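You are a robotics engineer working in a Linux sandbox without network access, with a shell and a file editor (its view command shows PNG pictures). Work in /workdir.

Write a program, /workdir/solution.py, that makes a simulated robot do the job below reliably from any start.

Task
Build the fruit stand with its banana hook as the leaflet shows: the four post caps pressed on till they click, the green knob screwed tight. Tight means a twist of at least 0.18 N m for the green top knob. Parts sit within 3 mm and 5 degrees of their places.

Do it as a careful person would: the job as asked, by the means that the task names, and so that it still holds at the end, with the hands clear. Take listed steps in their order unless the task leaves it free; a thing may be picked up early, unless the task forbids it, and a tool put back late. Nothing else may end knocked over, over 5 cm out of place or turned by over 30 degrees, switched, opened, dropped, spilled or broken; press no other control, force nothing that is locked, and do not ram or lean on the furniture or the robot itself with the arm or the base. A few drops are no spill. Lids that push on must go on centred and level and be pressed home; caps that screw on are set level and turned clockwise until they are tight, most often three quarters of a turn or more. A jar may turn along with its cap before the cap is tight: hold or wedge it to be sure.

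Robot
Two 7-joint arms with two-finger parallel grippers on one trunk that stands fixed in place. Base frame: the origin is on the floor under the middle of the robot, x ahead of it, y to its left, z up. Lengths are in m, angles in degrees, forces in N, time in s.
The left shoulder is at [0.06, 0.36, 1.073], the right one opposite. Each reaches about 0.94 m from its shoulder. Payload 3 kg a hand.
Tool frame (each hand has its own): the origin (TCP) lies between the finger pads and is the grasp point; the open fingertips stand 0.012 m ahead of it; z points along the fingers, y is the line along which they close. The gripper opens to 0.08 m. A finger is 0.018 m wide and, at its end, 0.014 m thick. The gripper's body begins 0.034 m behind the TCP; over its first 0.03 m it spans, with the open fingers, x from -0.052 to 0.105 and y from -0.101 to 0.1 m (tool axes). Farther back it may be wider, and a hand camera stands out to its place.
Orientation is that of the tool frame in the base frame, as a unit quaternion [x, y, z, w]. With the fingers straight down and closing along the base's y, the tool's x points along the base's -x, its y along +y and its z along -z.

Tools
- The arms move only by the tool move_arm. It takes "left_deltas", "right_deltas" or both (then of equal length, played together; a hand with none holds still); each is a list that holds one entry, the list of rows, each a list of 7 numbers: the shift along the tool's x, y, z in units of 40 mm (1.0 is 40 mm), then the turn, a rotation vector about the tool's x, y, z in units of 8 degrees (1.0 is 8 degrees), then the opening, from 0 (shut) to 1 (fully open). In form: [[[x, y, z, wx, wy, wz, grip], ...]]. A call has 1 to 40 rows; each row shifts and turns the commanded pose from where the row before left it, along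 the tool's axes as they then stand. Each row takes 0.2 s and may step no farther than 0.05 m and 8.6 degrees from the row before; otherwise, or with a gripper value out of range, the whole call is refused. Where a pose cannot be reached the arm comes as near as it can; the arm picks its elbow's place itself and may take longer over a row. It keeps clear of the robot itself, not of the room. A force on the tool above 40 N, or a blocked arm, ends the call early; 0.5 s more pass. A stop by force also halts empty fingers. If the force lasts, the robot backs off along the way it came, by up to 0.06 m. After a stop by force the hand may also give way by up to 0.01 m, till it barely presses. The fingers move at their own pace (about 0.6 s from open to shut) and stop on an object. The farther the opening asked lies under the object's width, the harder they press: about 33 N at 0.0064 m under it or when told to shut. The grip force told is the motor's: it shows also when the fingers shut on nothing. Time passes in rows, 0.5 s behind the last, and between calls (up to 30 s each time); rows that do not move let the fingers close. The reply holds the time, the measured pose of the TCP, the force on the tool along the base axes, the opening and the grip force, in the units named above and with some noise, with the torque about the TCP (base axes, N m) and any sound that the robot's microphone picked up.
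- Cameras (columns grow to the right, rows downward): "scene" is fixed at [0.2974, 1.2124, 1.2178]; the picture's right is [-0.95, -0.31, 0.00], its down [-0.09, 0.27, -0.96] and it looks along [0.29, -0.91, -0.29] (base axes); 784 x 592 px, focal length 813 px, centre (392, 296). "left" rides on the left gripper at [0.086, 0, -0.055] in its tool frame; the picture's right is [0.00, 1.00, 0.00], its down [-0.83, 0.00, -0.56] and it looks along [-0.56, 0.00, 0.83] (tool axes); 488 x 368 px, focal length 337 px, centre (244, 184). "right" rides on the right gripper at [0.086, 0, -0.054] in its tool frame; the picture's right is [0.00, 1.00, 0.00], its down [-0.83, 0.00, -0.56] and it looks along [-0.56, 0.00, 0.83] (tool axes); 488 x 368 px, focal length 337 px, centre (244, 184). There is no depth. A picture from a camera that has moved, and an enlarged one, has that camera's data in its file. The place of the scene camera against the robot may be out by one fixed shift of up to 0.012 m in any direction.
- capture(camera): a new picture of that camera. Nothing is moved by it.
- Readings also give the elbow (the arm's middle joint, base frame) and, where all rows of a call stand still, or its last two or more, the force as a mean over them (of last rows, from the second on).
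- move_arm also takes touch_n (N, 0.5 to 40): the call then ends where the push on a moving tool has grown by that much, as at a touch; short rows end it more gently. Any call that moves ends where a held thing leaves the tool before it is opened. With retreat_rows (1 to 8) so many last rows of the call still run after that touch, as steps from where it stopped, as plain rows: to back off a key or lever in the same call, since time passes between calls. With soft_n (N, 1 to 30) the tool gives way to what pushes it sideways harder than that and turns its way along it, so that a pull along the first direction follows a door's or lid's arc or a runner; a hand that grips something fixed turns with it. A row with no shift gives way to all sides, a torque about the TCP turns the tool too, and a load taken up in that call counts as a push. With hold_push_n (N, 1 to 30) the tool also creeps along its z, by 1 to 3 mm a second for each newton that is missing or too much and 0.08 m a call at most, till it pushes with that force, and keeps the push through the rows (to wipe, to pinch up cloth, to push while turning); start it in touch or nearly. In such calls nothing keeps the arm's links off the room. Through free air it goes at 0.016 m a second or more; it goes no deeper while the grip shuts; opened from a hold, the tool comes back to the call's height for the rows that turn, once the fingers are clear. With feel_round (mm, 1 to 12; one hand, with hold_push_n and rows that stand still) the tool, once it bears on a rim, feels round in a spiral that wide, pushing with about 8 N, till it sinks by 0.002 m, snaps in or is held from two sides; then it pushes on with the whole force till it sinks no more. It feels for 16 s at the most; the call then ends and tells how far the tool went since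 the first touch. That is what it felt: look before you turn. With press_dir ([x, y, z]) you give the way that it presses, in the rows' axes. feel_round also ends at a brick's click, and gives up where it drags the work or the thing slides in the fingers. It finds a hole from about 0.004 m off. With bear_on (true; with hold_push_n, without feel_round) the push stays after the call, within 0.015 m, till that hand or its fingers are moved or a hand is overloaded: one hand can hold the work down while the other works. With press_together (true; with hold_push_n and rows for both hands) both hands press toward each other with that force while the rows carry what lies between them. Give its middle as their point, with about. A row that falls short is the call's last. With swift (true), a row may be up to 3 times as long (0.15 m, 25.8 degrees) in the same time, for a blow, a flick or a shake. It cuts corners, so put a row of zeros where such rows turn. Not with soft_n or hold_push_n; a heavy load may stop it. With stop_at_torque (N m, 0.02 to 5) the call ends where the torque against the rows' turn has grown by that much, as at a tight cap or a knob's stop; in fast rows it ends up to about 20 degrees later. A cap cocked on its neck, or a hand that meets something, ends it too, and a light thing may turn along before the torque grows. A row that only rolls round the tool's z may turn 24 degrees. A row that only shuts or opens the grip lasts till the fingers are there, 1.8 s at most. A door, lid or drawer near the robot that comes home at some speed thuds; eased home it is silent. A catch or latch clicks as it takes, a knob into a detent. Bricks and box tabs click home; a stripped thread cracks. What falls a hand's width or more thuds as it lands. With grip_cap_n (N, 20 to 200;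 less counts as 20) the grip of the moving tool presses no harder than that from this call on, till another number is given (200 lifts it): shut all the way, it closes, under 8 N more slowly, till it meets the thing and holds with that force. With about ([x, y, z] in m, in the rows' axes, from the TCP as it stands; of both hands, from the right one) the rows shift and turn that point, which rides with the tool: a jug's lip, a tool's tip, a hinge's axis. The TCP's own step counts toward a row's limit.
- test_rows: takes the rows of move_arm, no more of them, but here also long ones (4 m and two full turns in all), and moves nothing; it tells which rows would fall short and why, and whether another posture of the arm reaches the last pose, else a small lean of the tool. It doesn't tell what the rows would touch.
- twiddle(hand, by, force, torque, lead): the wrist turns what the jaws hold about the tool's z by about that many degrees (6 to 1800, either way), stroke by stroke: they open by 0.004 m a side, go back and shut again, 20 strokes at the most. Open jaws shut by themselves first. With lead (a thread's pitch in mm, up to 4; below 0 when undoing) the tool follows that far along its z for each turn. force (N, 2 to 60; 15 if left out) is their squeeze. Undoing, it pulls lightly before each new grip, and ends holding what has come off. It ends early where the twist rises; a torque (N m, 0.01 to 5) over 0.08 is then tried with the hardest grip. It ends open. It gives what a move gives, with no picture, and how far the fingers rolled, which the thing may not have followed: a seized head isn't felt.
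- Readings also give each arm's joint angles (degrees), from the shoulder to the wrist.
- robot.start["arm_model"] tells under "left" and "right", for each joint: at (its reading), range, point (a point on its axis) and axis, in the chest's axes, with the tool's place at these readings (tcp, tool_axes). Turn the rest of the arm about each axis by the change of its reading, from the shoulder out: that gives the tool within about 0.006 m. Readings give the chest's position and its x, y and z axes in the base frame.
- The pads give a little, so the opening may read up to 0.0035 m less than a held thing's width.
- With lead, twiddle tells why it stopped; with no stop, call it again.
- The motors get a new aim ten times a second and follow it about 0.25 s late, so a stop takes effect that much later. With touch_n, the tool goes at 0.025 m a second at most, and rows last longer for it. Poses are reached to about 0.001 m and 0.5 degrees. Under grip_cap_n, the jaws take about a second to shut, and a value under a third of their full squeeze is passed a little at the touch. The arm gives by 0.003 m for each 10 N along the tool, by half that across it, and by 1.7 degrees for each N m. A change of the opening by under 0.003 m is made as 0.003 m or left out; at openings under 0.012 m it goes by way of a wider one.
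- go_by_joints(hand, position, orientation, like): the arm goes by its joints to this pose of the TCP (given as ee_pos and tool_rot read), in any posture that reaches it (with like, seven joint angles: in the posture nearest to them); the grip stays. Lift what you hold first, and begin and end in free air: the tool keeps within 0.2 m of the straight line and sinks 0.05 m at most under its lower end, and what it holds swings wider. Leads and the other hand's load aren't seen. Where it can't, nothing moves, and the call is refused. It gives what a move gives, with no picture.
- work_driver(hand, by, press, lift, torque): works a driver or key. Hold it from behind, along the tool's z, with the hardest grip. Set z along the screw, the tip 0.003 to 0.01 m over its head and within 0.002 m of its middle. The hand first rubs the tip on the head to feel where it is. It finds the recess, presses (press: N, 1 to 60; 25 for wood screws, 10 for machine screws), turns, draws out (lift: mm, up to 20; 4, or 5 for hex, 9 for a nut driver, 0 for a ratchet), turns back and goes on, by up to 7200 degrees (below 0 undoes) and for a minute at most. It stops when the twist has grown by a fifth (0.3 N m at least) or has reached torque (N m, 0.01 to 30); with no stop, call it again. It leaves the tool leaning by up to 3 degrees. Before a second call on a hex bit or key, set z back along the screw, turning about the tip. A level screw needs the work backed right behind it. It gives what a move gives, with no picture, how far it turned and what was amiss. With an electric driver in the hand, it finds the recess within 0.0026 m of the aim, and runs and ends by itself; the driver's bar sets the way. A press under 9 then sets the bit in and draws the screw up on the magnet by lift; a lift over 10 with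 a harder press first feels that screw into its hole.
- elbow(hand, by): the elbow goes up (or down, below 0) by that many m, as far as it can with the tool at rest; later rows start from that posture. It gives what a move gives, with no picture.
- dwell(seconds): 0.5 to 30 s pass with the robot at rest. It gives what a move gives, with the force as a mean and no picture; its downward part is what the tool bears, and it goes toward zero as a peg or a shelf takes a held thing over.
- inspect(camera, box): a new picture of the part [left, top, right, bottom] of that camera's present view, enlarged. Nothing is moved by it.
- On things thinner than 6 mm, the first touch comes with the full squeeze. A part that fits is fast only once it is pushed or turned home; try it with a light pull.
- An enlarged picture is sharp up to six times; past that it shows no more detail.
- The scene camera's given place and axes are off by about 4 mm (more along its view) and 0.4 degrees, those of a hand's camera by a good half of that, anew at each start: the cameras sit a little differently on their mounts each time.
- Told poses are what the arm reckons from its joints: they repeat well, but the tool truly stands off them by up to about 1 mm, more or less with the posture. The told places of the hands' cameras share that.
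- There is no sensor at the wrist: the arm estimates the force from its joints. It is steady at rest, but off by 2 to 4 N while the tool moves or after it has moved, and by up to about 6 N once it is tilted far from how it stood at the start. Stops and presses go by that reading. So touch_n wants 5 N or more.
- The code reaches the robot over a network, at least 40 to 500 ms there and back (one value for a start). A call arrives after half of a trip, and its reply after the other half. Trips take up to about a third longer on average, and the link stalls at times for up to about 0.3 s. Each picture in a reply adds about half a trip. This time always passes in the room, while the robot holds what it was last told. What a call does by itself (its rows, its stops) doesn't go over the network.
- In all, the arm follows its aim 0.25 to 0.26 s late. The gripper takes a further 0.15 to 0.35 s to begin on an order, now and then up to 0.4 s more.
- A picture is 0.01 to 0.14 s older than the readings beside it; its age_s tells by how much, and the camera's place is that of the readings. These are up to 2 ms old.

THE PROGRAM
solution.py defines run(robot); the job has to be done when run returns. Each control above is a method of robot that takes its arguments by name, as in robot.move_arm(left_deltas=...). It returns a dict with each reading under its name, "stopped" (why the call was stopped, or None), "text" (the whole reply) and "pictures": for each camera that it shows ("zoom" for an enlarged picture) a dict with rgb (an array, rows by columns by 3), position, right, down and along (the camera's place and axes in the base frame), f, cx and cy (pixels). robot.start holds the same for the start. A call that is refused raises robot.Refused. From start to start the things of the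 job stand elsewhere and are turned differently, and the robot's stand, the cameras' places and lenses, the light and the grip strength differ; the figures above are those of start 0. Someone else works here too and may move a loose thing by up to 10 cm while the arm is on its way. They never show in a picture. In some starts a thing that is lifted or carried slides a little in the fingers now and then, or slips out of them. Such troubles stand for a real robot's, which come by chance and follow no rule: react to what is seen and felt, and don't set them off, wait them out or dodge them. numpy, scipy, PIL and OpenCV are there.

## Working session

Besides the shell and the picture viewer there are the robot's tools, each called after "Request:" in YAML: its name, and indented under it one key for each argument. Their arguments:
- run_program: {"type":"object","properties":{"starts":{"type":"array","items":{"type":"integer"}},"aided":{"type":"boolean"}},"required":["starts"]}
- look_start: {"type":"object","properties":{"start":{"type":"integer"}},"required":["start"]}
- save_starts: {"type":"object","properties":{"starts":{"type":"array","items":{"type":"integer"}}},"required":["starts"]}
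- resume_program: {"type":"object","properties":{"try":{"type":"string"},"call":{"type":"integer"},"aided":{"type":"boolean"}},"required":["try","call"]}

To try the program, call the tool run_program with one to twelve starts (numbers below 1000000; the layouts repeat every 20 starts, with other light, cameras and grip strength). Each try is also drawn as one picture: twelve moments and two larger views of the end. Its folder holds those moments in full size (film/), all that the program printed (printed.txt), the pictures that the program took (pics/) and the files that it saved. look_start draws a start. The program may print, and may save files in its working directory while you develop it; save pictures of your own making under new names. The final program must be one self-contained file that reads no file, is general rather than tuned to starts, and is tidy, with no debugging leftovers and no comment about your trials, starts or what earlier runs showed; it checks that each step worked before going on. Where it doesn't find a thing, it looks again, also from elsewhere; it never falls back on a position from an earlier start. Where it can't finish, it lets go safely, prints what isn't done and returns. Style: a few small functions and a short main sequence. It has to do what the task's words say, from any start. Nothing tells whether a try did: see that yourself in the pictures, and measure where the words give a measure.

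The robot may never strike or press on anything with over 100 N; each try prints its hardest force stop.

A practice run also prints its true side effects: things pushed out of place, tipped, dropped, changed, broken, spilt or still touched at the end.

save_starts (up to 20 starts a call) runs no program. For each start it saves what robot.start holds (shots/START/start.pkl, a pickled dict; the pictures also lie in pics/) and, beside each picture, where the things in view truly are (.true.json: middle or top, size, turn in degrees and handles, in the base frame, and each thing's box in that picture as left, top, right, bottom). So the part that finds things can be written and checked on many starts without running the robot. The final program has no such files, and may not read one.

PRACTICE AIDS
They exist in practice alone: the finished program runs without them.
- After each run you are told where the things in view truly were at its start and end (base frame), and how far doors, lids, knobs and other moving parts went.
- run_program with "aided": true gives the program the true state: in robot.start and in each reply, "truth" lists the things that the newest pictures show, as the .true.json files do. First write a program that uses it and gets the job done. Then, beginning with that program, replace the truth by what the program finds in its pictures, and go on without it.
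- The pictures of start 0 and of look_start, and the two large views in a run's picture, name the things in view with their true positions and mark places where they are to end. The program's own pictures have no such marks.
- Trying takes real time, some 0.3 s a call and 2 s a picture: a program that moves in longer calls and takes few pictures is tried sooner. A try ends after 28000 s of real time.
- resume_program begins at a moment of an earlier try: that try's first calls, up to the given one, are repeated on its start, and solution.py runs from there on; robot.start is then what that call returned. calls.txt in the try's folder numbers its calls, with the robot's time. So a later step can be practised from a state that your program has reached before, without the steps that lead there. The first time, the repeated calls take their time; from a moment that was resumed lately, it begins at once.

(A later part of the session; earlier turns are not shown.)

```bash
cd /workdir; cat solution.py | sed -n 1,620p
```

```text
"""Builds the fruit stand with its banana hook, in the order of its leaflet.

The parts are found by fitting models of their edges to the pictures of the hands' cameras. Each part is lined up over
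its seat by sight, lowered by touch and then checked. After a setback the whole bench is looked at anew, and a part
that lies badly is set right by handing it over, laying it down or dragging it free.
"""
import contextlib
import copy
import functools
import itertools
from dataclasses import dataclass
from typing import Callable, NamedTuple

import cv2
import numpy as np
from scipy.spatial.transform import Rotation


# ---------------------------------------------------------------- geometry (mm, degrees)

def pose(at=(0, 0, 0), yaw=0.0, turn=(0, 0, 0)):
    """A 4x4 pose: the rotation vector `turn`, then `yaw` about z, then the shift `at`."""
    T = np.eye(4)
    T[:3, :3] = (Rotation.from_rotvec([0, 0, yaw], degrees=True) * Rotation.from_rotvec(turn, degrees=True)).as_matrix()
    T[:3, 3] = at
    return T


def up(height):
    return pose((0, 0, height))


def lean(angle):
    return pose(turn=(0, angle, 0))


inv = np.linalg.inv
norm = np.linalg.norm


def apply(T, points):
    return np.asarray(points, float) @ T[:3, :3].T + T[:3, 3]


def unit(v):
    return v / np.maximum(norm(v, axis=-1, keepdims=True), 1e-9)


def rotvec(T):
    return Rotation.from_matrix(T[:3, :3]).as_rotvec(degrees=True)


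def yaw_of(T):
    return np.degrees(np.arctan2(T[1, 0] - T[0, 1], T[0, 0] + T[1, 1]))


def level(T):
    return pose(T[:3, 3], yaw_of(T))


def box(x, y, z):
    """A box from three ranges; a single number stands for a width around zero."""
    return np.array([sorted(r) if np.ndim(r) else (-r / 2, r / 2) for r in (x, y, z)], float).T


def corners_of(block):
    return np.array(list(itertools.product(*block.T)))


def carve(block, *holes):
    """The boxes that remain of a block when the holes are cut out of it."""
    blocks = [block]
    for hole in holes:
        kept = []
        for b in blocks:
            if np.any(b[0] >= hole[1]) or np.any(b[1] <= hole[0]):
                kept.append(b)
                continue
            b = b.copy()
            for axis, side in itertools.product((2, 0, 1), (0, 1)):
                if b[0, axis] < hole[side, axis] < b[1, axis]:
                    kept.append(b.copy())
                    kept[-1][1 - side, axis] = b[side, axis] = hole[side, axis]
        blocks = kept
    return blocks


def gap(boxes, points):
    """Signed distance of each point from the nearest box."""
    d = np.maximum(boxes[:, 0] - points[:, None], points[:, None] - boxes[:, 1])
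    return (norm(np.maximum(d, 0), axis=2) + np.minimum(d.max(2), 0)).min(1)


def hidden(boxes, eye, points):
    """Which points lie behind one of the boxes, seen from the eye."""
    ray = (eye - points)[:, None] + 1e-9
    a, b = (boxes[:, 0] - points[:, None]) / ray, (boxes[:, 1] - points[:, None]) / ray
    enter, leave = np.minimum(a, b).max(2), np.maximum(a, b).min(2)
    return ((leave > np.maximum(enter, 0)) & (leave < 1)).any(1)


class Shape:
    """A solid of boxes and convex turned bodies (x, y, [(radius, z), ...]), with its edges sampled."""

    def __init__(self, boxes=(), turned=(), bevel=0.0, step=4.0):
        self.bevel = bevel
        self.blocks = np.reshape(boxes, (-1, 2, 3))
        ring = np.exp(2j * np.pi * np.arange(48) / 48)
        self.turned, cores = [], []
        for x, y, profile in turned:
            self.turned.append(np.array([(x + r * c.real, y + r * c.imag, z) for r, z in profile for c in ring]))
            for ((r0, z0), (r1, z1)), c in itertools.product(zip(profile, profile[1:]), ring[2:12:4]):
                if z1 - z0 > 2:
                    cores.append(box(2 * c.real * min(r0, r1), 2 * c.imag * min(r0, r1), (z0, z1)) + (x, y, 0))
        self.boxes = np.reshape([*self.blocks, *cores], (-1, 2, 3))
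        self.edges = self.sample_edges(step) if len(self.blocks) else np.zeros((0, 4, 3))
        self.points = np.vstack([self.edges[:, 0], self.boxes.mean(1), *(body[::4] for body in self.turned)])
        self.bounds = np.array([self.points.min(0), self.points.max(0)])
        self.corners = corners_of(self.bounds)

    def filling(self):
        """Points all through the solid."""
        grids = [itertools.product(*(np.linspace(*span, 2 + int(np.ptp(span) / 7)) for span in b.T)) for b in self.blocks]
        return np.vstack([self.points, *itertools.chain(*grids)])

    def sample_edges(self, step):
        """Per sample: point, tangent and the normals of the two faces that meet there."""
        found = {}
        for b, axis, i, j in itertools.product(self.blocks, range(3), (0, 1), (0, 1)):
            t, u, v = np.roll(np.eye(3), -axis, 0)
            length = b[1, axis] - b[0, axis]
            n = max(round(length / step), min(2, round(length / 2)))
            along = b[0, axis] + (np.arange(n) + 0.5) * length / max(n, 1)
            points = along[:, None] * t + b[i] * u + b[j] * v
            quadrants = [(su * u, sv * v) for su in (-1, 1) for sv in (-1, 1)]
            solid = np.array([gap(self.blocks, points + 0.05 * (p + q)) < 0 for p, q in quadrants]).T
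            for point, s in zip(points, solid):
                if s.sum() == 1:
                    p, q = quadrants[s.argmax()]
                    found[tuple((point / 1.5).round())] = point, t, -p, -q
        return np.array(list(found.values()))

    def outline(self, eye):
        """Edge points as seen from the eye, their tangents and the way out of the solid at each."""
        p, t, a, b = self.edges.transpose(1, 0, 2)
        ray = unit(eye - p)
        front_a, front_b = (a * ray).sum(1) > 0, (b * ray).sum(1) > 0
        rim = front_a != front_b
        side = unit(np.cross(t, ray))
        side *= np.sign((side * (a + b)).sum(1))[:, None]
        out = np.where(rim[:, None], side, unit(a + b))
        seen = (front_a | front_b) & (abs((t * ray).sum(1)) < 0.97)
        rows = [v[seen] for v in (p + self.bevel * (out - a - b), t, out)]
        for body in self.turned:
            middle = body.mean(0)
            axes = np.linalg.svd((middle - eye)[None])[2]
            local = (body - eye) @ axes.T
            hull = body[cv2.convexHull((1e3 * local[:, 1:] / local[:, :1]).astype(np.float32), returnPoints=False)[:, 0]]
            chord = np.roll(hull, -1, 0) - hull
            flat = norm(chord @ axes[1:].T, axis=1)
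            run = np.concatenate([[0], np.cumsum(flat)])
            at = np.linspace(0, run[-1], max(30, int(run[-1] / 2)), endpoint=False)
            k = np.searchsorted(run, at, "right") - 1
            q = hull[k] + chord[k] * ((at - run[k]) / flat[k])[:, None]
            side = unit(np.cross(chord[k], eye - q))
            side *= np.sign((side * (q - middle)).sum(1))[:, None]
            rows = [np.concatenate(v) for v in zip(rows, (q, unit(chord[k]), side))]
        return rows


class Thing:
    """A shape at a pose; `kind` is set for the parts of the kit."""

    def __init__(self, shape, T, kind=None):
        self.shape, self.T, self.kind = shape, T, kind

    @property
    def middle(self):
        return apply(self.T, self.kind.body.mean(0))


def clearance(solid, things, enough=30.0):
    """The least distance between a solid and the things, counted up to `enough`."""
    least = enough
    for thing in things:
        for a, b in ((solid, thing), (thing, solid)):
            points = apply(inv(a.T) @ b.T, b.shape.points)
            near = points[np.all((points > a.shape.bounds[0] - least) & (points < a.shape.bounds[1] + least), 1)]
            if len(near):
                least = min(least, gap(a.shape.boxes, near).min())
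    return least


# ---------------------------------------------------------------- the kit
# Each part's frame lies under its middle, with x along its length. The base's lies under the crate's middle.

TABLE, MAT, TABLE_EDGE, WALL = 740.0, 748.0, 545.0, -600.0
PLATE, POST_TOP = 20.0, 89.0
POSTS = [(85.3 * sx, 112.4 * sy) for sx in (1, -1) for sy in (1, -1)]
SOCKET_X, SOCKET_TOP, PITCH = 127.0, 55.7, 1.0
GROOVE_Y = (60.3, -60.3)
NOTCH_X = (54.0, 18.0, -18.0, -54.0)


def base_shape():
    boxes = carve(box((-102, 148), 260.3, (0, PLATE)), *(box(142, 15.4, (14, 30)) + (0, y, 0) for y in GROOVE_Y))
    boxes += carve(box(40.5, 48, (PLATE, SOCKET_TOP)) + (SOCKET_X, 0, 0), box(23, 23, (0, 99)) + (SOCKET_X, 0, 0))
    for x, y in POSTS:
        slots = box(9.4, -np.sign(y) * np.array([6, 20]), (0, 99)), box(-np.sign(x) * np.array([6, 20]), 9.4, (0, 99))
        boxes += [b + (x, y, 0) for b in carve(box(26, 26, (PLATE, POST_TOP)), *slots)]
    return Shape(boxes, [(x, y, [(4, POST_TOP), (4, 95), (3, 97)]) for x, y in POSTS], step=6.0)


@functools.cache
def hand_shape(opening):
    """The gripper in its tool frame: fingers, palm, camera and wrist."""
    fingers = [box(20, side * (opening / 2 + np.array(y)), z) for side in (1, -1)
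               for y, z in (((0, 14), (-11, 12)), ((7, 21), (-20, -11)), ((13, 27), (-34, -20)))]
    body = [box(42, 202, (-60, -34)), box(62, 204, (-110, -60)), box((-52, -30), 34, (-98, -56)),
            box((30, 80), 12, (-100, -60)), box((72, 105), 28, (-75, -38)), box(92, (-100, 92), (-150, -110)),
            box(100, 100, (-260, -150))]
    return Shape(fingers + body, step=9.0)


@dataclass(frozen=True, eq=False)
class Kind:
    """One kind of part: how it looks, how it is held and how it goes in."""
    name: str
    count: int
    shape: Shape
    colour: str
    body: np.ndarray         # the box round what can be gripped
    band: tuple              # heights between which it shows whole where it is laid out
    turns: tuple = (0, 180)  # turns about z that leave it the same
    width: float = 0         # between the fingers
    grip_z: tuple = (0,)     # heights of the TCP over its foot, best first
    grip_x: tuple = (0,)     # places along it for the TCP, best first
    leans: tuple = (0, 8, -8, 15, -15)
    play: tuple = (0,) * 6   # how far it can shift and turn in its seat

    @property
    def axial(self):
        """Whether it is shaped round its upright axis; the other parts are bars along x."""
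        return len(self.turns) > 2

    @property
    def round(self):
        return self.turns == ROUND

    def sides(self):
        """For each side that may face up: a frame in the part's middle with z out of it, and the size in that frame."""
        turns = [pose(yaw=spin) @ lean(angle) if self.axial else pose(turn=(angle, 0, 0)) @ pose(yaw=spin)
                 for angle in QUARTERS for spin in (QUARTERS if self.turns == QUARTERS else (0, 180))]
        return [(pose(self.body.mean(0)) @ G, abs(np.ptp(self.body, axis=0) @ G[:3, :3])) for G in turns]


QUARTERS = (0, 90, 180, 270)
ROUND = tuple(range(0, 360, 30))
BASE = Kind("base", 1, base_shape(), "light", box((-102, 148), 260, (0, PLATE)), (15, 20), (0,))
BEARER = Kind("bearer", 2, Shape(carve(box(140, 14, (0, 21)), *(box(19.5, 20, (14, 30)) + (x, 0, 0) for x in NOTCH_X))),
              "dark", box(140, 14, (0, 21)), (0, 14), width=14, grip_z=(20,), grip_x=(0, 36, -36),
              play=(0.5, 0.3, 0, 0, 0, 0.2))
SLAT = Kind("slat", 4, Shape([box(208, 18, (0, 14))], bevel=1.0),
            "light", box(208, 18, (0, 14)), (0, 14), width=18, grip_z=(14.5,), grip_x=(34, -34, 0, 15, -15),
            play=(0.7, 0.5, 0, 0, 0, 0.3))
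END_BOARD = Kind("end board", 2, Shape(carve(box(155, 8, (0, 68)), box(62, 20, (36, 55))), bevel=1.0),
                 "light", box(155, 8, (0, 68)), (26, 68), width=8, grip_z=(60,), grip_x=(0, 15, -15, 30, -30),
                 play=(0.7, 0.3, 0, 0.5, 0, 0.2))
LONG_BOARD = Kind("long board", 4, Shape([box(209, 8, (0, 34))], bevel=1.0),
                  "dark", box(209, 8, (0, 34)), (12, 34), width=8, grip_z=(25, 30, 35), grip_x=(37, -37, 0, 15, -15),
                  play=(0.7, 0.3, 0, 0.5, 0, 0.2))
CAP = Kind("cap", 4, Shape(turned=[(0, 0, [(16, 0), (16, 13.1), (12, 18.2), (7, 20.3), (0, 21)])]),
           "dark", box(32, 32, (0, 21)), (0, 13), ROUND, width=32, grip_z=(14,), play=(0.2, 0.2, 0.2, 0, 0, 0))
MAST = Kind("mast", 1, Shape([box(22, 22, (0, 220)), box(13, 13, (220, 239.5))],
                             [(0, 0, [(2.9, 239.5), (2.9, 250), (2, 251)])], bevel=1.0),
            "light", box(22, 22, (0, 220)), (45, 130), QUARTERS, width=13, grip_z=(234,))
HOOK = [box((101, 109), 3.6, (11, 14.6)), box((116, 128), 3.6, (3, 6.6)), box((134, 138), 4, (11, 25))]
HOOK_ARM = Kind("hook arm", 1, Shape(carve(box((-16, 100), 26, (0, 20)), box(14, 14, (-1, 30))) + HOOK),
                "light", box((-16, 100), 26, (0, 20)), (0, 20), (0,), width=26, grip_z=(15,), grip_x=(35, 50),
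                play=(0.3, 0.3, 0.3, 0.5, 1.5, 1.5))
KNOB = Kind("knob", 1, Shape(turned=[(0, 0, [(12, 0), (12, 13)]),
                                     (0, 0, [(12, 13), (16, 16.3), (16, 22.8), (14.6, 25.4), (13.3, 26.7), (0, 27)])]),
            "green", box(32, 32, (0, 27)), (16, 24), ROUND, width=32, grip_z=(20,), leans=(0,))
PARTS = (KNOB, CAP, MAST, HOOK_ARM, BEARER, SLAT, END_BOARD, LONG_BOARD)
RACKS = {LONG_BOARD: Shape([box(12, (4.5 * side, 19 * side), (0, 11)) + (x, 0, 0) for x in (69.5, -69.5) for side in (1, -1)]),
         END_BOARD: Shape([box(12, (4.5 * side, 20 * side), (0, 24)) + (x, 0, 0) for x in (55.5, -55.5) for side in (1, -1)]),
         MAST: Shape(carve(box(39, 39, (0, 35)), box(23, 23, (0, 99))))}


# ---------------------------------------------------------------- seeing

def camera_pose(picture):
    T = pose(1000 * np.asarray(picture["position"]))
    T[:3, :3] = Rotation.from_matrix(np.transpose([picture[k] for k in ("right", "down", "along")])).as_matrix()
    return T


def chroma(rgb):
    log = np.log(cv2.GaussianBlur(np.asarray(rgb, np.float32), (0, 0), 1.0) + 4)
    return log[..., :2] - log[..., 1:], log.mean(2)


def white_of(picture):
    """The tint of the table top, which serves as white."""
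    tint, light = chroma(picture["rgb"])
    pale = tint[..., 1] < 0.3
    return np.median(tint[pale & (light >= np.percentile(light[pale], 85))], 0)


class View:
    """A picture with its camera's pose; `blockers` are the robot's hands as they stood."""

    def __init__(self, picture, T, white, blockers):
        self.image = cv2.GaussianBlur(np.asarray(picture["rgb"], np.float32), (0, 0), 0.7)
        self.f, self.centre = picture["f"], np.array([picture["cx"], picture["cy"]]) - 0.5
        self.T, self.white, self.blockers = T, white, blockers

    @property
    def eye(self):
        return self.T[:3, 3]

    def colours(self):
        red, yellow = np.moveaxis(chroma(self.image)[0] - self.white, 2, 0)
        wood = (red > 0.05) & (red + yellow > 0.3)
        return {"light": wood & (yellow > 1.45 * red), "dark": wood & (yellow <= 1.45 * red),
                "green": (red < -0.2) & (yellow > 0.2), "mat": (red < -0.1) & (yellow < 0.15)}
< truncated lines 330-343 >
...(thing.shape.bounds[None], eye[None])[0] > 0:
                test = test[hidden(thing.shape.bounds[None], eye, local[test])]
            shown[test] = ~hidden(thing.shape.boxes, eye, local[test])
        return shown

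    def edges(self, thing, others):
        """Points and tangents of the thing's edges that show in this view."""
        p, t, out = thing.shape.outline(apply(inv(thing.T), self.eye))
        p, t, out = apply(thing.T, p), t @ thing.T[:3, :3].T, out @ thing.T[:3, :3].T
        shown = self.shows(p + (0.2 + thing.shape.bevel / 2) * out + 1.5 * unit(self.eye - p), {thing, *others})
        return p[shown], t[shown]

    def measure(self, p, t, reach):
        """For each model edge: its normal, the offsets and strengths of picture edges near it, and mm a pixel."""
        uv = self.project(p)
        along = unit(self.project(p + 0.1 * t) - uv)
        across = along[:, ::-1] * (1, -1)
        normal = unit(np.cross(t, self.eye - p))
        rate = ((self.project(p + 0.1 * normal) - uv) * across).sum(1) / 0.1
        span = int(np.clip(reach * np.median(abs(rate)), 3, 50)) + 2
        steps = np.arange(-span, span + 1)
        profile = 0
        for k in (-3, -1.5, 0, 1.5, 3):
            grid = (uv[:, None] + k * along[:, None] + steps[:, None] * across[:, None]).astype(np.float32)
            profile = profile + cv2.remap(self.image, grid, None, cv2.INTER_CUBIC, borderMode=cv2.BORDER_REPLICATE) / 5
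        change = (profile[:, 2:] - profile[:, :-2]) / 2
        grey = change.mean(2, keepdims=True)
        slope = np.sqrt(grey[..., 0] ** 2 + 4 * ((change - grey) ** 2).mean(2))
        before, here, after = slope[:, :-2], slope[:, 1:-1], slope[:, 2:]
        peak = (here > before) & (here >= after)
        offset = steps[2:-2] + peak * 0.5 * (after - before) / np.maximum(2 * here - before - after, 1e-6)
        strength = peak * here ** 2 / (here ** 2 + (0.025 * (25 + profile[:, 2:-2].mean(2))) ** 2)
        best = np.argsort(-strength, 1)[:, :5]
        offset, strength = np.take_along_axis(offset, best, 1), np.take_along_axis(strength, best, 1)
        return normal, offset / rate[:, None], strength, 1 / abs(rate)


def freedom(members, shift, turn, frame=None):
    """An unknown rigid motion of some things or views, with its spread along and about the axes of a frame.

    Without a frame, each member moves in its own."""
    sigma = np.maximum(np.hstack([np.broadcast_to(shift, 3), np.broadcast_to(turn, 3)]), 1e-3)
    return {m: m.T if frame is None else frame for m in members}, sigma


class Match(NamedTuple):
    thing: Thing
    share: float = 0.0   # of its edges that match, in the direction of edges that matches least
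    gain: float = 0.0    # edge points that match, less those that do not


def fit(views, things, freedoms, others=(), reach=4.0):
    """Move things and views within their freedoms till the things' edges lie on those in the pictures."""
    home = {m: m.T for frames, _ in freedoms for m in frames}
    sigma = np.hstack([s for _, s in freedoms])
    x = np.zeros(len(sigma))
    for widths in (reach * np.array([0.6, 0.45, 0.3, 0.2]), reach * np.array([0.15, 0.1, 0, 0])):
        rows = []
        for view, (index, thing) in itertools.product(views, enumerate(things)):
            p, t = view.edges(thing, [*things, *others])
            if not len(p):
                continue
            normal, offset, strength, pixel = view.measure(p, t, max(2.5 * widths[0], 1.5))
            J = np.zeros((len(p), len(freedoms), 6))
            for k, (frames, _) in enumerate(freedoms):
                for member, sign in ((thing, 1), (view, -1)):
                    if member in frames:
                        n = normal @ frames[member][:3, :3]
                        J[:, k] += sign * np.hstack([n, np.radians(np.cross(apply(inv(frames[member]), p), n))])
            J = J.reshape(len(p), -1)
            group = 3 * index + abs(t @ thing.T[:3, :3]).argmax(1) * (len(thing.shape.blocks) > 0)
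            rows.append((J, offset + (J @ x)[:, None], strength, pixel, group))
        if not rows:
            return [Match(thing) for thing in things]
        J, offset, strength, pixel, group = map(np.concatenate, zip(*rows))
        for width in np.repeat(widths, 3):
            tolerance = np.hypot(width, 0.15 + 0.5 * pixel)
            miss = offset - (J @ x)[:, None]
            weight = strength * np.exp(-0.5 * (miss / tolerance[:, None]) ** 2)
            total = weight.sum(1)
            trust = 0.25 / (total + 0.15) / tolerance ** 2
            H = (J.T * trust * total) @ J + np.diag(sigma ** -2)
            x = x + np.linalg.solve(H, J.T @ (trust * (weight * miss).sum(1)) - x / sigma ** 2)
        for member, T in home.items():
            for (frames, _), step in zip(freedoms, x.reshape(-1, 6)):
                if member in frames:
                    T = frames[member] @ pose(step[:3], turn=step[3:]) @ inv(frames[member]) @ T
            member.T = T
    seen = np.bincount(group, minlength=3 * len(things)).reshape(-1, 3)
    matched = np.bincount(group, weight.max(1) > 0.2, 3 * len(things)).reshape(-1, 3)
    overall = matched.sum(1) / (seen.sum(1) + 3)
    return list(map(Match, things, ((matched + 3 * overall[:, None]) / (seen + 3)).min(1), (2 * matched - seen).sum(1)))


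CELL = 2.0
GRID = np.stack(np.meshgrid(np.arange(500, 980, CELL), np.arange(-560, 560, CELL)), -1)


def occupancy(views, colour, heights, known):
    """A map of the bench: how surely the views show that colour at all these heights."""
    votes, count = 0, 0
    for view in views:
        filled, open_to_view = True, True
        for z in heights:
            points = np.dstack([GRID, np.full(GRID.shape[:2], z)])
            uv = view.project(points).astype(np.float32)
            filled = filled & (cv2.remap(view.colours[colour].astype(np.uint8), uv, None, cv2.INTER_NEAREST) > 0)
            coarse = points[2::4, 2::4]
            shown = view.shows(coarse.reshape(-1, 3), known).reshape(coarse.shape[:2])
            open_to_view = open_to_view & shown.repeat(4, 0).repeat(4, 1)
        votes, count = votes + (filled & open_to_view), count + open_to_view
    return (votes / (count + 0.2)).astype(np.float32) ** 2


def proposals(views, kind, floor, known):
    """Poses at which a patch of the kind's colour has the size of its footprint, best first."""
    footprint = np.ptp(kind.body, axis=0)[:2] - 4 * kind.round
    chart = occupancy(views, kind.colour, floor + np.linspace(kind.band[0] + 1, kind.band[1] - 1, 3), known)
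    chart[GRID[..., 0] < TABLE_EDGE - 30] = 0
    length, width = np.round(footprint / CELL).astype(int) - 1 | 1
    size, middle = int(np.hypot(*chart.shape)), (np.array(chart.shape[::-1]) - 1) / 2
    best, best_yaw = np.zeros_like(chart), np.zeros_like(chart)
    for yaw in range(0, 1 if kind.round else 180, 3):
        A = cv2.getRotationMatrix2D(tuple(middle), yaw, 1) + np.array([[0, 0, size / 2 - middle[0]], [0, 0, size / 2 - middle[1]]])
        turned = cv2.warpAffine(chart, A, (size, size))
        sides, ends = cv2.blur(turned, (length, 3)), cv2.blur(turned, (3, width))
        around = [np.roll(band, way * (extent // 2 + 4), axis)
                  for band, extent, axis in ((sides, width, 0), (ends, length, 1)) for way in (1, -1)]
        score = cv2.blur(turned, (length, width)) - 0.5 * np.max(around, 0) - 0.5 * np.mean(around, 0)
        score = cv2.warpAffine(score, A, chart.shape[::-1], flags=cv2.WARP_INVERSE_MAP | cv2.INTER_LINEAR)
        best_yaw[score > best] = yaw
        best = np.maximum(best, score)
    while best.max() > 0.1:
        cell = np.unravel_index(best.argmax(), best.shape)
        T = pose((*GRID[cell], floor), best_yaw[cell])
        local = (GRID - GRID[cell]) @ T[:2, :2]
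        best[np.all(abs(local) < footprint / 2 + 8, 2)] = 0
        yield T @ pose(-kind.body.mean(0) * (1, 1, 0))


def cells(points):
    """Row and column in the map of the bench for each point."""
    index = np.clip(np.round((points[..., :2] - GRID[0, 0]) / CELL).astype(int), 0, np.array(GRID.shape[1::-1]) - 1)
    return index[..., 1], index[..., 0]


def floor_map(views):
    """The height of the bare bench: the table with the mats on it."""
    mats = cv2.morphologyEx((occupancy(views, "mat", [MAT], []) > 0.3).astype(np.uint8), cv2.MORPH_CLOSE, np.ones((21, 21)))
    floor = np.full(mats.shape, TABLE, np.float32)
    for outline in cv2.findContours(mats, cv2.RETR_EXTERNAL, cv2.CHAIN_APPROX_SIMPLE)[0]:
        if cv2.contourArea(outline) > (100 / CELL) ** 2:
            cv2.fillConvexPoly(floor, np.round(cv2.boxPoints(cv2.minAreaRect(outline))).astype(np.int32), MAT)
    return floor * (GRID[..., 0] > TABLE_EDGE)


def refit(views, kind, T, known, spread=1.5, tilt=0.0):
    """How a thing of this kind fits the views, near this pose; it may rise and tilt only if `tilt` is given."""
    thing, views = Thing(kind.shape, T, kind), [copy.copy(view) for view in views]
    spin = 0 if kind.round and abs(T[2, 2]) > 0.99 else 6
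    for reach in (10,) * bool(tilt) + (6, 3):
        own = freedom([thing], (6, 6, tilt), (tilt, tilt, spin), pose(thing.middle))
        match, = fit(views, [thing], [own, *(freedom([view], spread, 0.15) for view in views)], known, reach)
    return match


def find(views, kind, count, known, floor):
    """Up to `count` things of this kind that stand upright on the floor, clear of the known things."""
    found, middle = [], pose(kind.body.mean(0))
    turns = {BASE: QUARTERS, HOOK_ARM: (0, 180), MAST: (0, 30, 60)}.get(kind, (0,))
    for T in itertools.islice(proposals(views, kind, TABLE if kind is BASE else MAT, known), count + 3):
        T[2, 3] = floor[cells(T[:3, 3])]
        tries = (refit(views, kind, T @ middle @ pose(yaw=turn) @ inv(middle), known + found) for turn in turns)
        thing, share, _ = max(tries, key=lambda match: match.share)
        if share > 0.5 and T[2, 3] >= TABLE and clearance(thing, known + found) > -2.5:
            found.append(thing)
        if len(found) == count:
            break
    return found


# ---------------------------------------------------------------- looking for a part that lies anyhow

WAYS = 12


def paint(canvas, points, value):
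    cv2.fillConvexPoly(canvas, cv2.convexHull(np.round(points).astype(np.int32)), float(value))


def blocks_of(things):
    return [apply(thing.T, corners_of(block)) for thing in things for block in thing.shape.boxes]


def relief(floor, things):
    """The height of the bench with these things on it."""
    chart = floor.copy()
    for corners in sorted(blocks_of(things), key=lambda points: points[:, 2].max()):
        paint(chart, np.transpose(cells(corners)[::-1]), corners[:, 2].max())
    return cv2.erode(chart, np.ones((3, 3)))


def way_of(view, p, t):
    """The pixels of these edge points, and which of the ways in the picture their tangents take."""
    uv = view.project(p)
    step = view.project(p + t) - uv
    return uv, np.round(np.arctan2(step[..., 1], step[..., 0]) * WAYS / np.pi).astype(int) % WAYS


def clues(view, colour, known):
    """Maps of what the known things do not explain in a view: the colour, and edges that run each way."""
    covered = np.zeros(view.image.shape[:2], np.float32)
    for corners in blocks_of([*known, *view.blockers]):
        if apply(inv(view.T), corners)[:, 2].min() > 40:
            paint(covered, view.project(corners), 1)
    tint = np.where(view.colours[colour], 1 - 0.4 * covered, 0.3 * covered).astype(np.float32)
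    gradient = [cv2.Sobel(view.image, -1, *order) / 8 / (25 + view.image.mean(2, keepdims=True)) for order in ((1, 0), (0, 1))]
    uv, way = way_of(view, *map(np.vstack, zip(*(view.edges(thing, known) for thing in known))))
    edges = []
    for k in range(WAYS):
        c, s = np.cos(k * np.pi / WAYS), np.sin(k * np.pi / WAYS)
        streak = cv2.line(np.zeros((9, 9), np.float32), *np.round(4 + 4 * np.array([(c, s), (-c, -s)])).astype(int), 1)
        across, along = (norm(cv2.filter2D(a * gradient[0] + b * gradient[1], -1, streak / streak.sum()), axis=2) for a, b in ((-s, c), (c, s)))
        slope = np.maximum(across - 2 * along, 0)
        explained = np.zeros_like(covered)
        explained[tuple(np.round(uv[(way - k + 1) % WAYS <= 2]).astype(int).T[::-1])] = 1
        explained = cv2.dilate(cv2.dilate(explained, streak.astype(np.uint8)), np.ones((5, 5)))
        edges.append(slope ** 2 / (slope ** 2 + 0.03 ** 2) * (1 - 0.8 * explained))
    return tint, edges


def sample(chart, uv, *layer):
    """The values of a map at these pixels, and which of them lie inside it."""
    u, v = np.moveaxis(np.round(uv).astype(int), -1, 0)
    inside = (u >= 0) & (v >= 0) & (u < chart.shape[-1]) & (v < chart.shape[-2])
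    return chart[(*layer, v * inside, u * inside)] * inside, inside


def batched(method):
    """Rate a long list of poses piece by piece, to spare memory."""
    return lambda self, R, middles, *more: np.concatenate(
        [method(self, R[k:k + 6000], middles[k:k + 6000], *more) for k in range(0, len(R), 6000)])


class Scorer:
    """Rates many poses of a part at once, each given by a rotation matrix and the place of the part's middle."""

    def __init__(self, views, kind, near, known, heights):
        rng = np.random.default_rng(0)
        self.views, self.near, self.heights = views, near, heights
        self.points = rng.permutation(kind.shape.filling)[:50] - kind.body.mean(0)
        self.edges = rng.permutation(kind.shape.edges)[:60] - np.outer((1, 0, 0, 0), kind.body.mean(0))
        self.tints, self.slopes = zip(*(clues(view, kind.colour, known) for view in views))

    @batched
    def over_rest(self, R, middles):
        world = self.points @ R.transpose(0, 2, 1) + middles[:, None]
        return (world[..., 2] - self.heights[cells(world)]).min(1)

    @batched
    def coloured(self, R, middles, scale):
        world = scale * self.points[:16] @ R.transpose(0, 2, 1) + middles[:, None]
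        hits, count = sum(np.sum(sample(tint, view.project(world)), 2) for view, tint in zip(self.views, self.tints))
        return hits / (count + 4) * (middles[:, 2] > TABLE) * (middles[:, 0] < GRID[0, -1, 0])

    def colour(self, R, middles):
        """How much of it has the part's colour, less with distance; a round part has to stand out from what is by it."""
        share = self.coloured(R, middles, 0.8) - (0 if len(self.edges) else 0.6 * self.coloured(R, middles, 1.8))
        return np.maximum(share, 0) / (1 + (norm((middles - self.near)[:, :2], axis=1) / 350) ** 2)

    @batched
    def outline(self, R, middles, blur):
        p, t, a, b = self.edges.transpose(1, 0, 2)
        hits, count = 0, 20
        for view, slopes in zip(self.views, self.slopes):
            wide = np.array([cv2.GaussianBlur(cv2.dilate(slope, np.ones((blur, blur))), (0, 0), blur / 3) for slope in slopes])
            ray = (view.eye - middles)[:, None] @ R - p
            facing = ((ray * a).sum(2) > 0) | ((ray * b).sum(2) > 0)
```

```bash
cd /workdir; ls runs | tail -30; ls runs/* -d | tail -3
```

```text
024_start103
024_start104
024_start105
024_start106
024_start122
024_start129
025_start107
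025_start108
025_start109
025_start110
025_start111
025_start113
025_start114
025_start117
026_start107
026_start108
026_start109
026_start110
026_start111
026_start114
027_start130
027_start131
027_start132
027_start133
027_start134
027_start135
027_start136
027_start137
027_start138
027_start139
runs/027_start137
runs/027_start138
runs/027_start139
```

```bash
cd /workdir; sed -n 328,346p solution.py; sed -n 620,1120p solution.py
```

```text
        return {"light": wood & (yellow > 1.45 * red), "dark": wood & (yellow <= 1.45 * red),
                "green": (red < -0.2) & (yellow > 0.2), "mat": (red < -0.1) & (yellow < 0.15)}

    def project(self, points):
        local = apply(inv(self.T), points)
        return self.centre + self.f * local[..., :2] / np.maximum(local[..., 2:], 1)

    def shows(self, points, things=()):
        """Which points lie in the picture with neither a hand nor one of the things before them."""
        uv = self.project(points)
        shown = np.all((uv > 3) & (uv < np.array(self.image.shape[1::-1]) - 4), 1)
        for thing in (*things, *self.blockers):
            back = inv(thing.T)
            eye, local = apply(back, self.eye), apply(back, points)
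            test = np.flatnonzero(shown)
            if gap(thing.shape.bounds[None], eye[None])[0] > 0:
                test = test[hidden(thing.shape.bounds[None], eye, local[test])]
            shown[test] = ~hidden(thing.shape.boxes, eye, local[test])
        return shown
            facing = ((ray * a).sum(2) > 0) | ((ray * b).sum(2) > 0)
            strength, inside = sample(wide, *way_of(view, p @ R.transpose(0, 2, 1) + middles[:, None], t @ R.transpose(0, 2, 1)))
            hits, count = hits + (strength * facing).sum(1), count + (inside & facing).sum(1)
        return hits / count


def candidates(scorer, kind, spread, tries=200000):
    """Likely poses of a part that lies somewhere about this place: many are tried, and the best ones varied."""
    rng, size = np.random.default_rng(int(scorer.near[0] + spread[0])), np.ptp(kind.body, axis=0)
    angles = rng.normal(0, 18, (tries, 3)) * (rng.random((tries, 3)) < 0.4) + rng.uniform(0, 360, (tries, 1)) * (0, 0, 1)
    R = Rotation.from_euler("xyz", angles, degrees=True).as_matrix() @ rng.choice([S[:3, :3].T for S, _ in kind.sides], tries)
    middles = scorer.near + rng.normal(0, 1, (tries, 3)) * np.exp(rng.uniform(*np.log(spread), (tries, 1)))
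    middles[:, 2] -= scorer.over_rest(R, middles)
    best = np.argsort(-scorer.colour(R, middles) * rng.uniform(0.7, 1, tries))[:30000]
    R, middles = R[best], middles[best]
    for blur in (9, 7, 5, 5, 3, 3):
        score = scorer.colour(R, middles) * (0.1 + scorer.outline(R, middles, blur))
        order = np.argsort(-score / (1 + (scorer.over_rest(R, middles) / 15) ** 2))
        patch = np.round(np.hstack([middles / 20, np.hstack([3 * abs(R[:, 2]), 2 * abs(R[:, 0])]) * (not kind.round)]))
        best = order[np.sort(np.unique(patch[order], axis=0, return_index=True)[1])[:15 * blur]].repeat(60)
        change = rng.normal(0, blur / 2, (len(best), 6)) * (rng.random((len(best), 6)) < 0.5)
        change[::60] = 0
        middles = middles[best] + (R[best] @ (change[:, :3] * (0.7 + size / 100))[..., None])[..., 0]
        R = R[best] @ Rotation.from_rotvec(change[:, 3:] * 2 / (size.sum() - size)).as_matrix()
    return [np.block([[R[k], middles[k, :, None]], [0, 0, 0, 1]]) @ pose(-kind.body.mean(0)) for k in range(0, len(R), 60)[:10]]


def headroom(thing, heights):
    """How far a thing stands over this map of heights."""
    points = apply(thing.T, thing.shape.filling if thing.kind else thing.shape.points)
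    return (points[:, 2] - heights[cells(points)]).min()


def rested(thing, heights):
    """The thing let down onto this map of heights."""
    return Thing(thing.shape, up(-headroom(thing, heights)) @ thing.T, thing.kind)


def upper_side(thing):
    """The pose of the frame of the thing's side that faces up."""
    return max((thing.T @ S for S, _ in thing.kind.sides), key=lambda F: F[2, 2])


def search(views, kind, near, known, floor):
    """The best match for a part that lies anyhow, somewhere about this place."""
    views, heights = sorted(views, key=lambda view: norm(view.eye - near))[:4], relief(floor, known)
    scorer = Scorer(views, kind, near, known, heights)

    def merit(match):
        thing = match.thing
        likely = 1 + (0.3 if kind is MAST else 0.03) * thing.T[2, 2] + 0.1 * (upper_side(thing)[2, 2] > 0.99999)
        colour, = scorer.colour(thing.T[None, :3, :3], thing.middle[None])
        return (max(match.gain, 0) + match.share) * colour * likely / (1 + (headroom(thing, heights) / 12) ** 2)

    matches = []
    for spread in ((5, 200), (30, 90), (60, 150), (40, 120)):
        matches += [refit(views, kind, T, known, 0.5, 4) for T in candidates(scorer, kind, spread)]
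        rough = max(matches, key=merit)
        if rough.share > 0.55:
            break
    side = upper_side(rough.thing)
    sides = [level(side) @ pose(yaw=yaw) for yaw in ROUND[:6]] if kind.round else [level(side)]
    flat = [rested(Thing(kind.shape, F @ inv(S), kind), heights).T for F in sides for S, _ in kind.sides]
    tilted = [side @ inv(S) for S, _ in kind.sides] + flat * (kind is KNOB)
    tries = [refit(views, kind, T, known, 0.5, tilt) for poses, tilt in ((flat, 0), (tilted, 4)) for T in poses]
    best = max([rough, *tries], key=merit)
    if kind.round:
        best.thing.T = best.thing.T @ pose(yaw=np.degrees(np.arctan2(best.thing.T[2, 1], best.thing.T[2, 0])))
    return best


# ---------------------------------------------------------------- the arms

DOWN = pose(turn=(0, 180, 0))
REACH = 714.0


class Setback(Exception):
    """A step did not work, and may be tried again."""


class Failure(Exception):
    """A step did not work, and trying again would not help."""


class Arm:
    def __init__(self, robot, side):
        self.robot, self.side, self.sign = robot, side, 1 if side == "left" else -1
        self.shoulder = np.array((60, 360 * self.sign, 1073))
        self.opening, self.held, self.in_hand, self.span = 80.0, None, None, 0.0
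        self.read(robot.start)
        self.aim = self.T
        self.picture = robot.start["pictures"][side]
        self.mount = inv(self.T) @ camera_pose(self.picture)
        self.white = white_of(self.picture)

    def read(self, reply):
        self.reply = reply
        self.T = pose(1000 * np.asarray(reply[self.side + "_ee_pos"]))
        self.T[:3, :3] = Rotation.from_quat(reply[self.side + "_tool_rot"]).as_matrix()
        self.width = 1000 * reply[self.side + "_grip_width"]
        if self.held:
            self.held.T = self.T @ self.in_hand

    def hand(self, T=None, opening=None):
        return Thing(hand_shape(round(self.width if opening is None else opening)), self.T if T is None else T)

    def heading(self, T):
        """The tool's yaw, counted within the turn that this wrist can make."""
        return (yaw_of(T @ DOWN) + 70 * self.sign + 180) % 360 - 180 - 70 * self.sign

    def posture(self, T):
        """With the elbow up: the wrist's distance from the shoulder, its bend, and its roll from the middle of its range."""
        arm = apply(T, (0, 0, -207)) - self.shoulder
        along = arm @ T[:3, 2]
        wrist = np.hypot(norm(arm - along * T[:3, 2]) - 88, along)
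        ahead = unit(arm)
        below = unit(ahead[2] * ahead - (0, 0, 1))
        pitch = np.radians(np.interp(wrist, (300, 600, 720), (64, 41, 18)))
        x, y, _ = (np.cos(pitch) * ahead + np.sin(pitch) * below) @ T[:3, :3]
        bend = np.arcsin((np.cos(pitch) * below - np.sin(pitch) * ahead) @ T[:3, 2] * 0.999)
        return wrist, np.degrees(bend), (np.degrees(np.arctan2(-self.sign * y, -x)) + 225) % 360 - 180

    def reaches(self, T):
        """Whether the arm can take this pose, clear of the wall and the other arm; a hard roll swings its elbow out."""
        wrist, _, roll = self.posture(T)
        sides = apply(T, [(0, 0, 0), (0, 0, -207)])[:, 1]
        clear = min(sides) > WALL + 112 + 2.5 * max(-roll - 95, 0) and min(self.sign * sides) > -200
        return clear and 290 < wrist < REACH and abs(roll) < 150 and abs(self.heading(T) + 70 * self.sign) < 165

    def strain(self, T):
        """How awkward this pose is for the wrist; infinite where the arm can't take it."""
        _, bend, roll = self.posture(T)
        if bend < -10 or not self.reaches(T):
            return np.inf
        return ((self.heading(T) + 70 * self.sign) / 80) ** 2 + 0.3 * max(abs(roll) - 125, 0) + 2 * max(10 - bend, 0)

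    def within_reach(self, T):
        """This pose, leaned toward the shoulder as far as the reach asks."""
        axis = unit(np.cross((0, 0, -1), T[:3, 3] - self.shoulder))
        leaned = (pose(T[:3, 3], turn=angle * axis) @ pose(-T[:3, 3]) @ T for angle in range(31))
        return next(filter(self.reaches, leaned), T)

    def blend(self, A, B, shift, turn):
        """The pose with these shares of the shift and of the turn from A to B."""
        yaws = self.heading(A), self.heading(B)
        a, b = (rotvec(pose(yaw=-yaw) @ T @ DOWN) for yaw, T in zip(yaws, (A, B)))
        return pose(A[:3, 3] + shift * (B - A)[:3, 3], yaws[0] + turn * (yaws[1] - yaws[0]), a + turn * (b - a)) @ DOWN

    def path(self, *corners, step=35.0):
        """Poses a row apart on the straight lines between these corners."""
        poses = []
        for A, B in zip(corners, corners[1:]):
            angle = abs(self.heading(B) - self.heading(A)) + np.degrees(norm(B[:3, 2] - A[:3, 2]))
            n = int(np.ceil(max(norm((B - A)[:3, 3]) / step, angle / 8) - 1e-3))
            poses += [self.blend(A, B, k / n, k / n) for k in range(1, n + 1)]
        return poses

    def rows(self, poses):
        steps = [inv(A) @ B for A, B in zip([self.aim, *poses], poses)]
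        return [[*map(float, D[:3, 3] / 40), *map(float, rotvec(D) / 8), float(self.opening / 80)] for D in steps]

    def arrive(self, reply, aim):
        """Take in a reply, and keep track of the commanded pose, from which the next rows count.

        Returns why the arm stopped early, or None."""
        self.read(reply)
        lag = inv(aim) @ self.T
        far = norm(lag[:3, 3]) > 3.5 or norm(rotvec(lag)) > 1.2
        share = 1 if reply["stopped"] or far else 0.2
        self.aim = aim @ pose(share * lag[:3, 3], turn=share * rotvec(lag))
        return reply["stopped"] or ("out of reach" if far and "out of reach" in reply["text"] else None)

    def follow(self, poses, **options):
        """Run through the poses, by as many rows as it takes; returns why the arm stopped early, or None."""
        while poses:
            poses = self.path(self.aim, poses[0], step=45)[:-1] + poses
            some, poses = poses[:40], poses[40:]
            if stopped := self.arrive(self.robot.move_arm(**{self.side + "_deltas": [self.rows(some)]}, **options), some[-1]):
                return stopped

    def go(self, *goals, step=35.0, **options):
        return self.follow(self.path(self.aim, *goals, step=step) + [goals[-1]], **options)

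    def raise_elbow(self):
        """Swing the elbow back up if it has drifted sideways, toward a wall or the other arm."""
        elbow = 1000 * np.asarray(self.reply[self.side + "_elbow"]) - self.shoulder
        if self.sign * elbow[1] > 60 or abs(np.cross(unit(self.T[:3, 3] - self.shoulder), elbow)[2]) > 90:
            self.arrive(self.robot.elbow(hand=self.side, by=0.15), self.aim)

    def grip(self, opening):
        self.opening = min(opening, 80.0)
        self.follow([self.aim])

    @property
    def clicked(self):
        return "snap" in self.reply.get("heard", "")

    def holds(self, width):
        return self.opening < width and -3.4 < self.width - width < 1.6

    def pinch(self, part, hold, width):
        """Shut the fingers on a part, with the tool at this pose in the part's frame."""
        self.grip(0)
        self.held, self.in_hand, self.span = part, inv(hold), width
        self.check_hold()

    def check_hold(self):
        if not self.holds(self.span):
            raise Setback(f"the {self.held.kind.name} is not in the {self.side} hand")

    def twiddle(self, **options):
        self.read(self.robot.twiddle(hand=self.side, force=40, **options))
        self.aim, self.opening = self.T, self.width
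        return self.reply["stopped"]

    def aimed(self, eye, target):
        """The tool's pose that puts its camera at the eye, looking at the target."""
        along = unit(np.subtract(target, eye))
        right = unit(np.cross((0, 0, 1), along))
        camera = pose(eye)
        camera[:3, :3] = np.transpose([right, np.cross(along, right), along])
        return camera @ inv(self.mount)


def move_both(arms, paths, **options):
    reply = arms[0].robot.move_arm(**{arm.side + "_deltas": [arm.rows(path)] for arm, path in zip(arms, paths)}, **options)
    return any([arm.arrive(reply, path[-1]) for arm, path in zip(arms, paths)])


# ---------------------------------------------------------------- the bench

class Bench:
    """The robot and all that it knows: the stand as far as it is built, and the loose parts."""

    def __init__(self, robot):
        self.robot = robot
        self.arms = Arm(robot, "left"), Arm(robot, "right")
        self.stand, self.loose, self.lost, self.racks = [], [], [], []
        self.floor = None      # map of the bare bench's height
        self.in_work = None    # the part that was last reached for
        self.balked = []       # tool poses at which a grasp failed

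    @property
    def base(self):
        return self.stand[0]

    @property
    def holder(self):
        return next((arm for arm in self.arms if arm.held), None)

    def other(self, arm):
        return self.arms[arm is self.arms[0]]

    def built(self, kind):
        return [thing for thing in self.stand if thing.kind is kind]

    def missing(self, kind):
        return kind.count - sum(thing.kind is kind for thing in self.stand + self.loose + self.lost)

    def obstacles(self, *excepted):
        return [thing for thing in self.stand + self.loose + self.racks if thing not in excepted]

    def look(self, arm, points=None):
        """A view from this arm's camera, enlarged round the points if there are any."""
        hands = [a.hand() for a in self.arms]
        view = View(arm.picture, arm.T @ arm.mount, arm.white, hands)
        size = np.array(view.image.shape[1::-1])
        uv = np.clip(view.project(points), 0, size) if points is not None else np.array([0 * size, size])
        half = size * np.clip(np.max(np.ptp(uv, axis=0) / size), 0.2, 1) / 2
        middle = np.clip((uv.min(0) + uv.max(0)) / 2, half, size - half)
        if half[0] > 0.45 * size[0]:
            picture = self.robot.capture(camera=arm.side)["pictures"][arm.side]
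        else:
            corners = [int(v) for v in (*(middle - half), *(middle + half))]
            picture = self.robot.inspect(camera=arm.side, box=corners)["pictures"]["zoom"]
        return View(picture, view.T, arm.white, hands)

    def route(self, arm, goal):
        """Poses that lead up and across to a place over the goal, clear of all that is known.

        A load is carried in a bow away from the table's edge."""
        things = self.obstacles(arm.held) + [self.other(arm).hand()]

        def room(T):
            solids = [arm.hand(T)] + ([Thing(arm.held.shape, T @ arm.in_hand)] if arm.held else [])
            return min(clearance(solid, things) for solid in solids)

        options = []
        for rise, (first, last) in itertools.product((0, 25, 50, 80, 120, 170), ((0, 1), (0.5, 1), (0, 0.5))):
            height = max(arm.T[2, 3], goal[2, 3]) + rise
            A, B = (up(height - T[2, 3]) @ T for T in (arm.T, goal))
            way = [A, *arm.path(A, arm.blend(A, B, first, 0), arm.blend(A, B, last, 1), B)]
            bows = np.sin(np.linspace(0, np.pi, len(way))) * bool(arm.held) * (norm((B - A)[:2, 3]) > 150)
            way = [arm.within_reach(pose((bow * max(TABLE_EDGE + 120 - T[0, 3], 0), 0, 0)) @ T) for T, bow in zip(way, bows)]
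            options.append((min(map(room, way)), way))
            if options[-1][0] >= 22:
                break
        way = max(options, key=lambda option: option[0])[1]
        return arm.path(arm.aim, way[0]) + way[:1] + arm.path(*way)

    def travel(self, arm, goal):
        arm.raise_elbow()
        way = self.route(arm, goal)
        if stopped := arm.follow(way) or arm.go(goal):
            passed = way[:np.argmin([norm(inv(T) @ arm.T @ up(-200) - up(-200)) for T in way]) + 1]
            arm.follow(passed[:-5:-1])
            raise Setback(f"the {arm.side} arm stopped on its way: {stopped}")

    def stand_by(self, arm, target=(650, 0, 800)):
        """Bring this arm aside, with its camera on the work."""
        goal = arm.aimed((620, 400 * arm.sign, 1080), target)
        if norm((goal - arm.T)[:3, 3]) > 10 or norm(rotvec(inv(goal) @ arm.T)) > 4:
            self.travel(arm, goal)

    def tour(self, shift):
        """Views of the whole bench, three from each free hand."""
        views = {arm: [] for arm in self.arms if not arm.held}
        for arm, own in views.items():
            self.stand_by(self.other(arm))
            for eye, target in (((490, 300), (740, 300)), ((780, 490), (780, 240)), ((550, 170), (720, 0))):
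                eye, target = (np.multiply(point, (1, arm.sign)) - (shift, 0) for point in (eye, target))
                self.travel(arm, arm.within_reach(arm.aimed((*eye, 1120 + shift), (*target, MAT))))
                own.append(self.look(arm))
        self.stand_by(arm)
        return views

    def calibrate(self, views, things):
        """Correct the cameras' mounts, so that all views agree on where the things are."""
        before = {arm: own[0].T for arm, own in views.items()}
        for reach in (4, 2):
            freedoms = [freedom(own, 3, 0.3) for own in views.values()]
            freedoms += [freedom([thing], (3, 3, 0), (0, 0, 2)) for thing in things]
            fit(sum(views.values(), []), things, freedoms, reach=reach)
        for arm, own in views.items():
            arm.mount = arm.mount @ inv(before[arm]) @ own[0].T

    def survey(self):
        """Find the stand and all parts that are not built in yet."""
        for shift in (0, 30):
            views = self.tour(shift)
            every = sum(views.values(), [])
            if not self.stand:
                self.floor = floor_map(every)
            if self.find_stand(every):
                if self.holder:
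                    return
                self.follow_loose(every)
                self.find_loose(views)
                if not any(map(self.missing, PARTS)):
                    return
        if not self.stand:
            raise Setback("the base is not to be seen")

    def find_stand(self, views):
        matches = [refit(views, BASE, base.T, self.obstacles(base)) for base in self.stand[:1]]
        bases = [match.thing for match in matches if match.share > 0.5] or find(views, BASE, 1, [], self.floor)
        if bases:
            self.stand = self.stand or bases
            self.move_stand(bases[0].T)
        return bool(bases)

    def find_loose(self, views):
        """Find the parts not seen so far, as they are laid out; the first ones also calibrate the cameras."""
        first = not self.racks
        for attempt in range(3):
            if first:
                self.calibrate(views, self.stand + self.loose)
            if attempt and not any(map(self.missing, PARTS)):
                break
            for kind in filter(self.missing, PARTS):
                self.loose += find(sum(views.values(), []), kind, self.missing(kind), self.obstacles(), self.floor)
        if len(self.stand) == 1:
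            self.racks = [Thing(RACKS[part.kind], part.T) for part in self.loose if part.kind in RACKS]

    def follow_loose(self, views):
        """See that the loose parts lie where they lay, and track down the others."""
        for part in sorted(self.loose + self.lost, key=lambda part: part is not self.in_work):
            seen, share, _ = refit(views, part.kind, part.T, self.obstacles(part))
            self.loose, self.lost = ([other for other in parts if other is not part] for parts in (self.loose, self.lost))
            if part is not self.in_work and share > 0.5:
                part.T = seen.T
                self.loose.append(part)
            else:
                self.lost.append(part)
                if self.track_down(part, views):
                    self.loose.append(self.lost.pop())

    def circle(self, part):
        """Close views from three sides of where a part is thought to be."""
        part = rested(part, relief(self.floor, self.obstacles(part)))
        place = np.maximum((*part.middle[:2], apply(part.T, part.shape.corners)[:, 2].max()), (TABLE_EDGE, WALL + 160, TABLE))
        arm, views = self.arms[int(place[1] < 0)], []
        self.stand_by(self.other(arm))
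        for yaw in (30, -55, -140):
            goals = (arm.within_reach(up(height) @ pose(place, yaw * arm.sign) @ DOWN) for height in itertools.count(95, 30))
            self.travel(arm, next(T for T in goals if clearance(arm.hand(T, 80), [part, *self.obstacles()]) > 25))
            views.append(self.look(arm))
        return views

    def track_down(self, part, views):
        """Find a part that may lie anyhow, first in these views and then from close by; returns whether it is found."""
        known, guess = self.obstacles(part), part
        if views:
            seen, share, _ = search(views, part.kind, part.middle, known, self.floor)
            guess = seen if share > 0.4 else part
        for _ in range(3):
            views = self.circle(guess) + views
            seen, share, _ = search(views, part.kind, guess.middle, known, self.floor)
            if share > 0.5 and norm((seen.middle - guess.middle)[:2]) < 70:
                part.T = seen.T
                return True
            if share <= 0.5 and guess is part:
                break
            guess = seen if share > 0.5 else part
        return False

    def move_stand(self, T):
        motion = T @ inv(self.base.T)
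        for thing in self.stand:
            thing.T = motion @ thing.T


# ---------------------------------------------------------------- taking a part

CANTS = [pose(turn=(angle, 0, 0)) for angle in sorted(range(-12, 13), key=abs)]


@dataclass
class Seat:
    """Where a part belongs, how far it travels in its guide to get there, and what fastens it."""
    kind: Kind
    pose: Callable
    depth: float
    fasten: Callable


class Grasp(NamedTuple):
    cost: float
    arm: Arm
    part: Thing
    hold: np.ndarray           # the tool in the part's frame
    width: float
    cant: np.ndarray = pose()  # a small sideways lean while taking it, for reach


def drawback(bench, arm, T, opening, lift, *excepted):
    """What speaks against working with the tool at this pose; infinite where it can't be done."""
    hand, strain = arm.hand(T, opening), arm.strain(T)
    if strain == np.inf or not arm.reaches(up(lift) @ T) or headroom(hand, bench.floor) < 0.5:
        return np.inf
    room = clearance(hand, bench.obstacles(*excepted), 12)
    balks = sum(norm((T - other)[:3, 3]) < 8 for other in bench.balked)
    cost = (12 - room) ** 2 / 8 + 25 * max(0.5 - room, 0) + strain + 30 * balks
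    return cost if room > -1.2 else np.inf


def fit_for_seat(bench, arm, seat, hold):
    """The cost of building a part in with this hold, and the turn of the part that goes with it."""
    ahead, _, below = apply(inv(hold), corners_of(seat.kind.body)[1::2]).T
    cost = 25 * any(86 - ahead < 0.17 * (below + 55))   # the hand's camera would miss the near end
    spare = [part for part in bench.loose if part.kind is seat.kind]
    turns = seat.kind.turns if hold[2, 2] < -0.96 else ()
    poses = {turn: seat.pose() @ pose(yaw=turn) @ hold for turn in turns}
    return min(((cost + drawback(bench, arm, T, seat.kind.width + 5, seat.depth + 4, *spare), turn)
                for turn, T in poses.items()), default=(np.inf, 0))


@functools.cache
def holds_on(kind):
    """Poses of the tool on an upright part, each with a cost, the best first."""
    choices = itertools.product(enumerate(kind.grip_x), enumerate(kind.grip_z), (0,) if 180 in kind.turns else (0, 180), kind.leans)
    holds = [(i + 3 * k + abs(angle) / 4 + yaw / 18, pose((x, 0, z + abs(angle) / 8), yaw) @ DOWN @ lean(angle))
             for (i, x), (k, z), yaw, angle in choices]
    return sorted(holds, key=lambda pair: pair[0])


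def plan_grasp(bench, seat, parts):
    """The arm, the upright part and the grasp that leave most room, both where it lies and in its seat; or None."""
    kind, best, least = seat.kind, None, 130.0
    for arm, (cost, hold) in itertools.product(bench.arms, holds_on(kind)):
        if cost < least:
            cost += fit_for_seat(bench, arm, seat, hold)[0]
        for part, turn in itertools.product(parts, kind.turns):
            if cost < least and part.T[2, 2] > 0.9:
                T = part.T @ pose(yaw=turn) @ hold
                cant = next((C for C in CANTS if arm.reaches(T @ C) and arm.reaches(up(45) @ T @ C)), CANTS[0])
                total = cost + 4 * norm(rotvec(cant)) + norm(part.T[:2, 3] - (0, 300 * arm.sign)) / 100
                if total < least:
                    total += drawback(bench, arm, T @ cant, kind.width + 8, 45, part)
                if total < least:
                    best, least = Grasp(total, arm, part, pose(yaw=turn) @ hold, kind.width, cant), total
    return best


def look_over(bench, arm, part):
    """Measure a loose part again from close above it."""
    seen, share, _ = refit([bench.look(arm)], part.kind, part.T, bench.obstacles(part), spread=0.5)
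    if share < 0.55:
        raise Setback(f"the {part.kind.name} is not where it was")
    return seen.T
```

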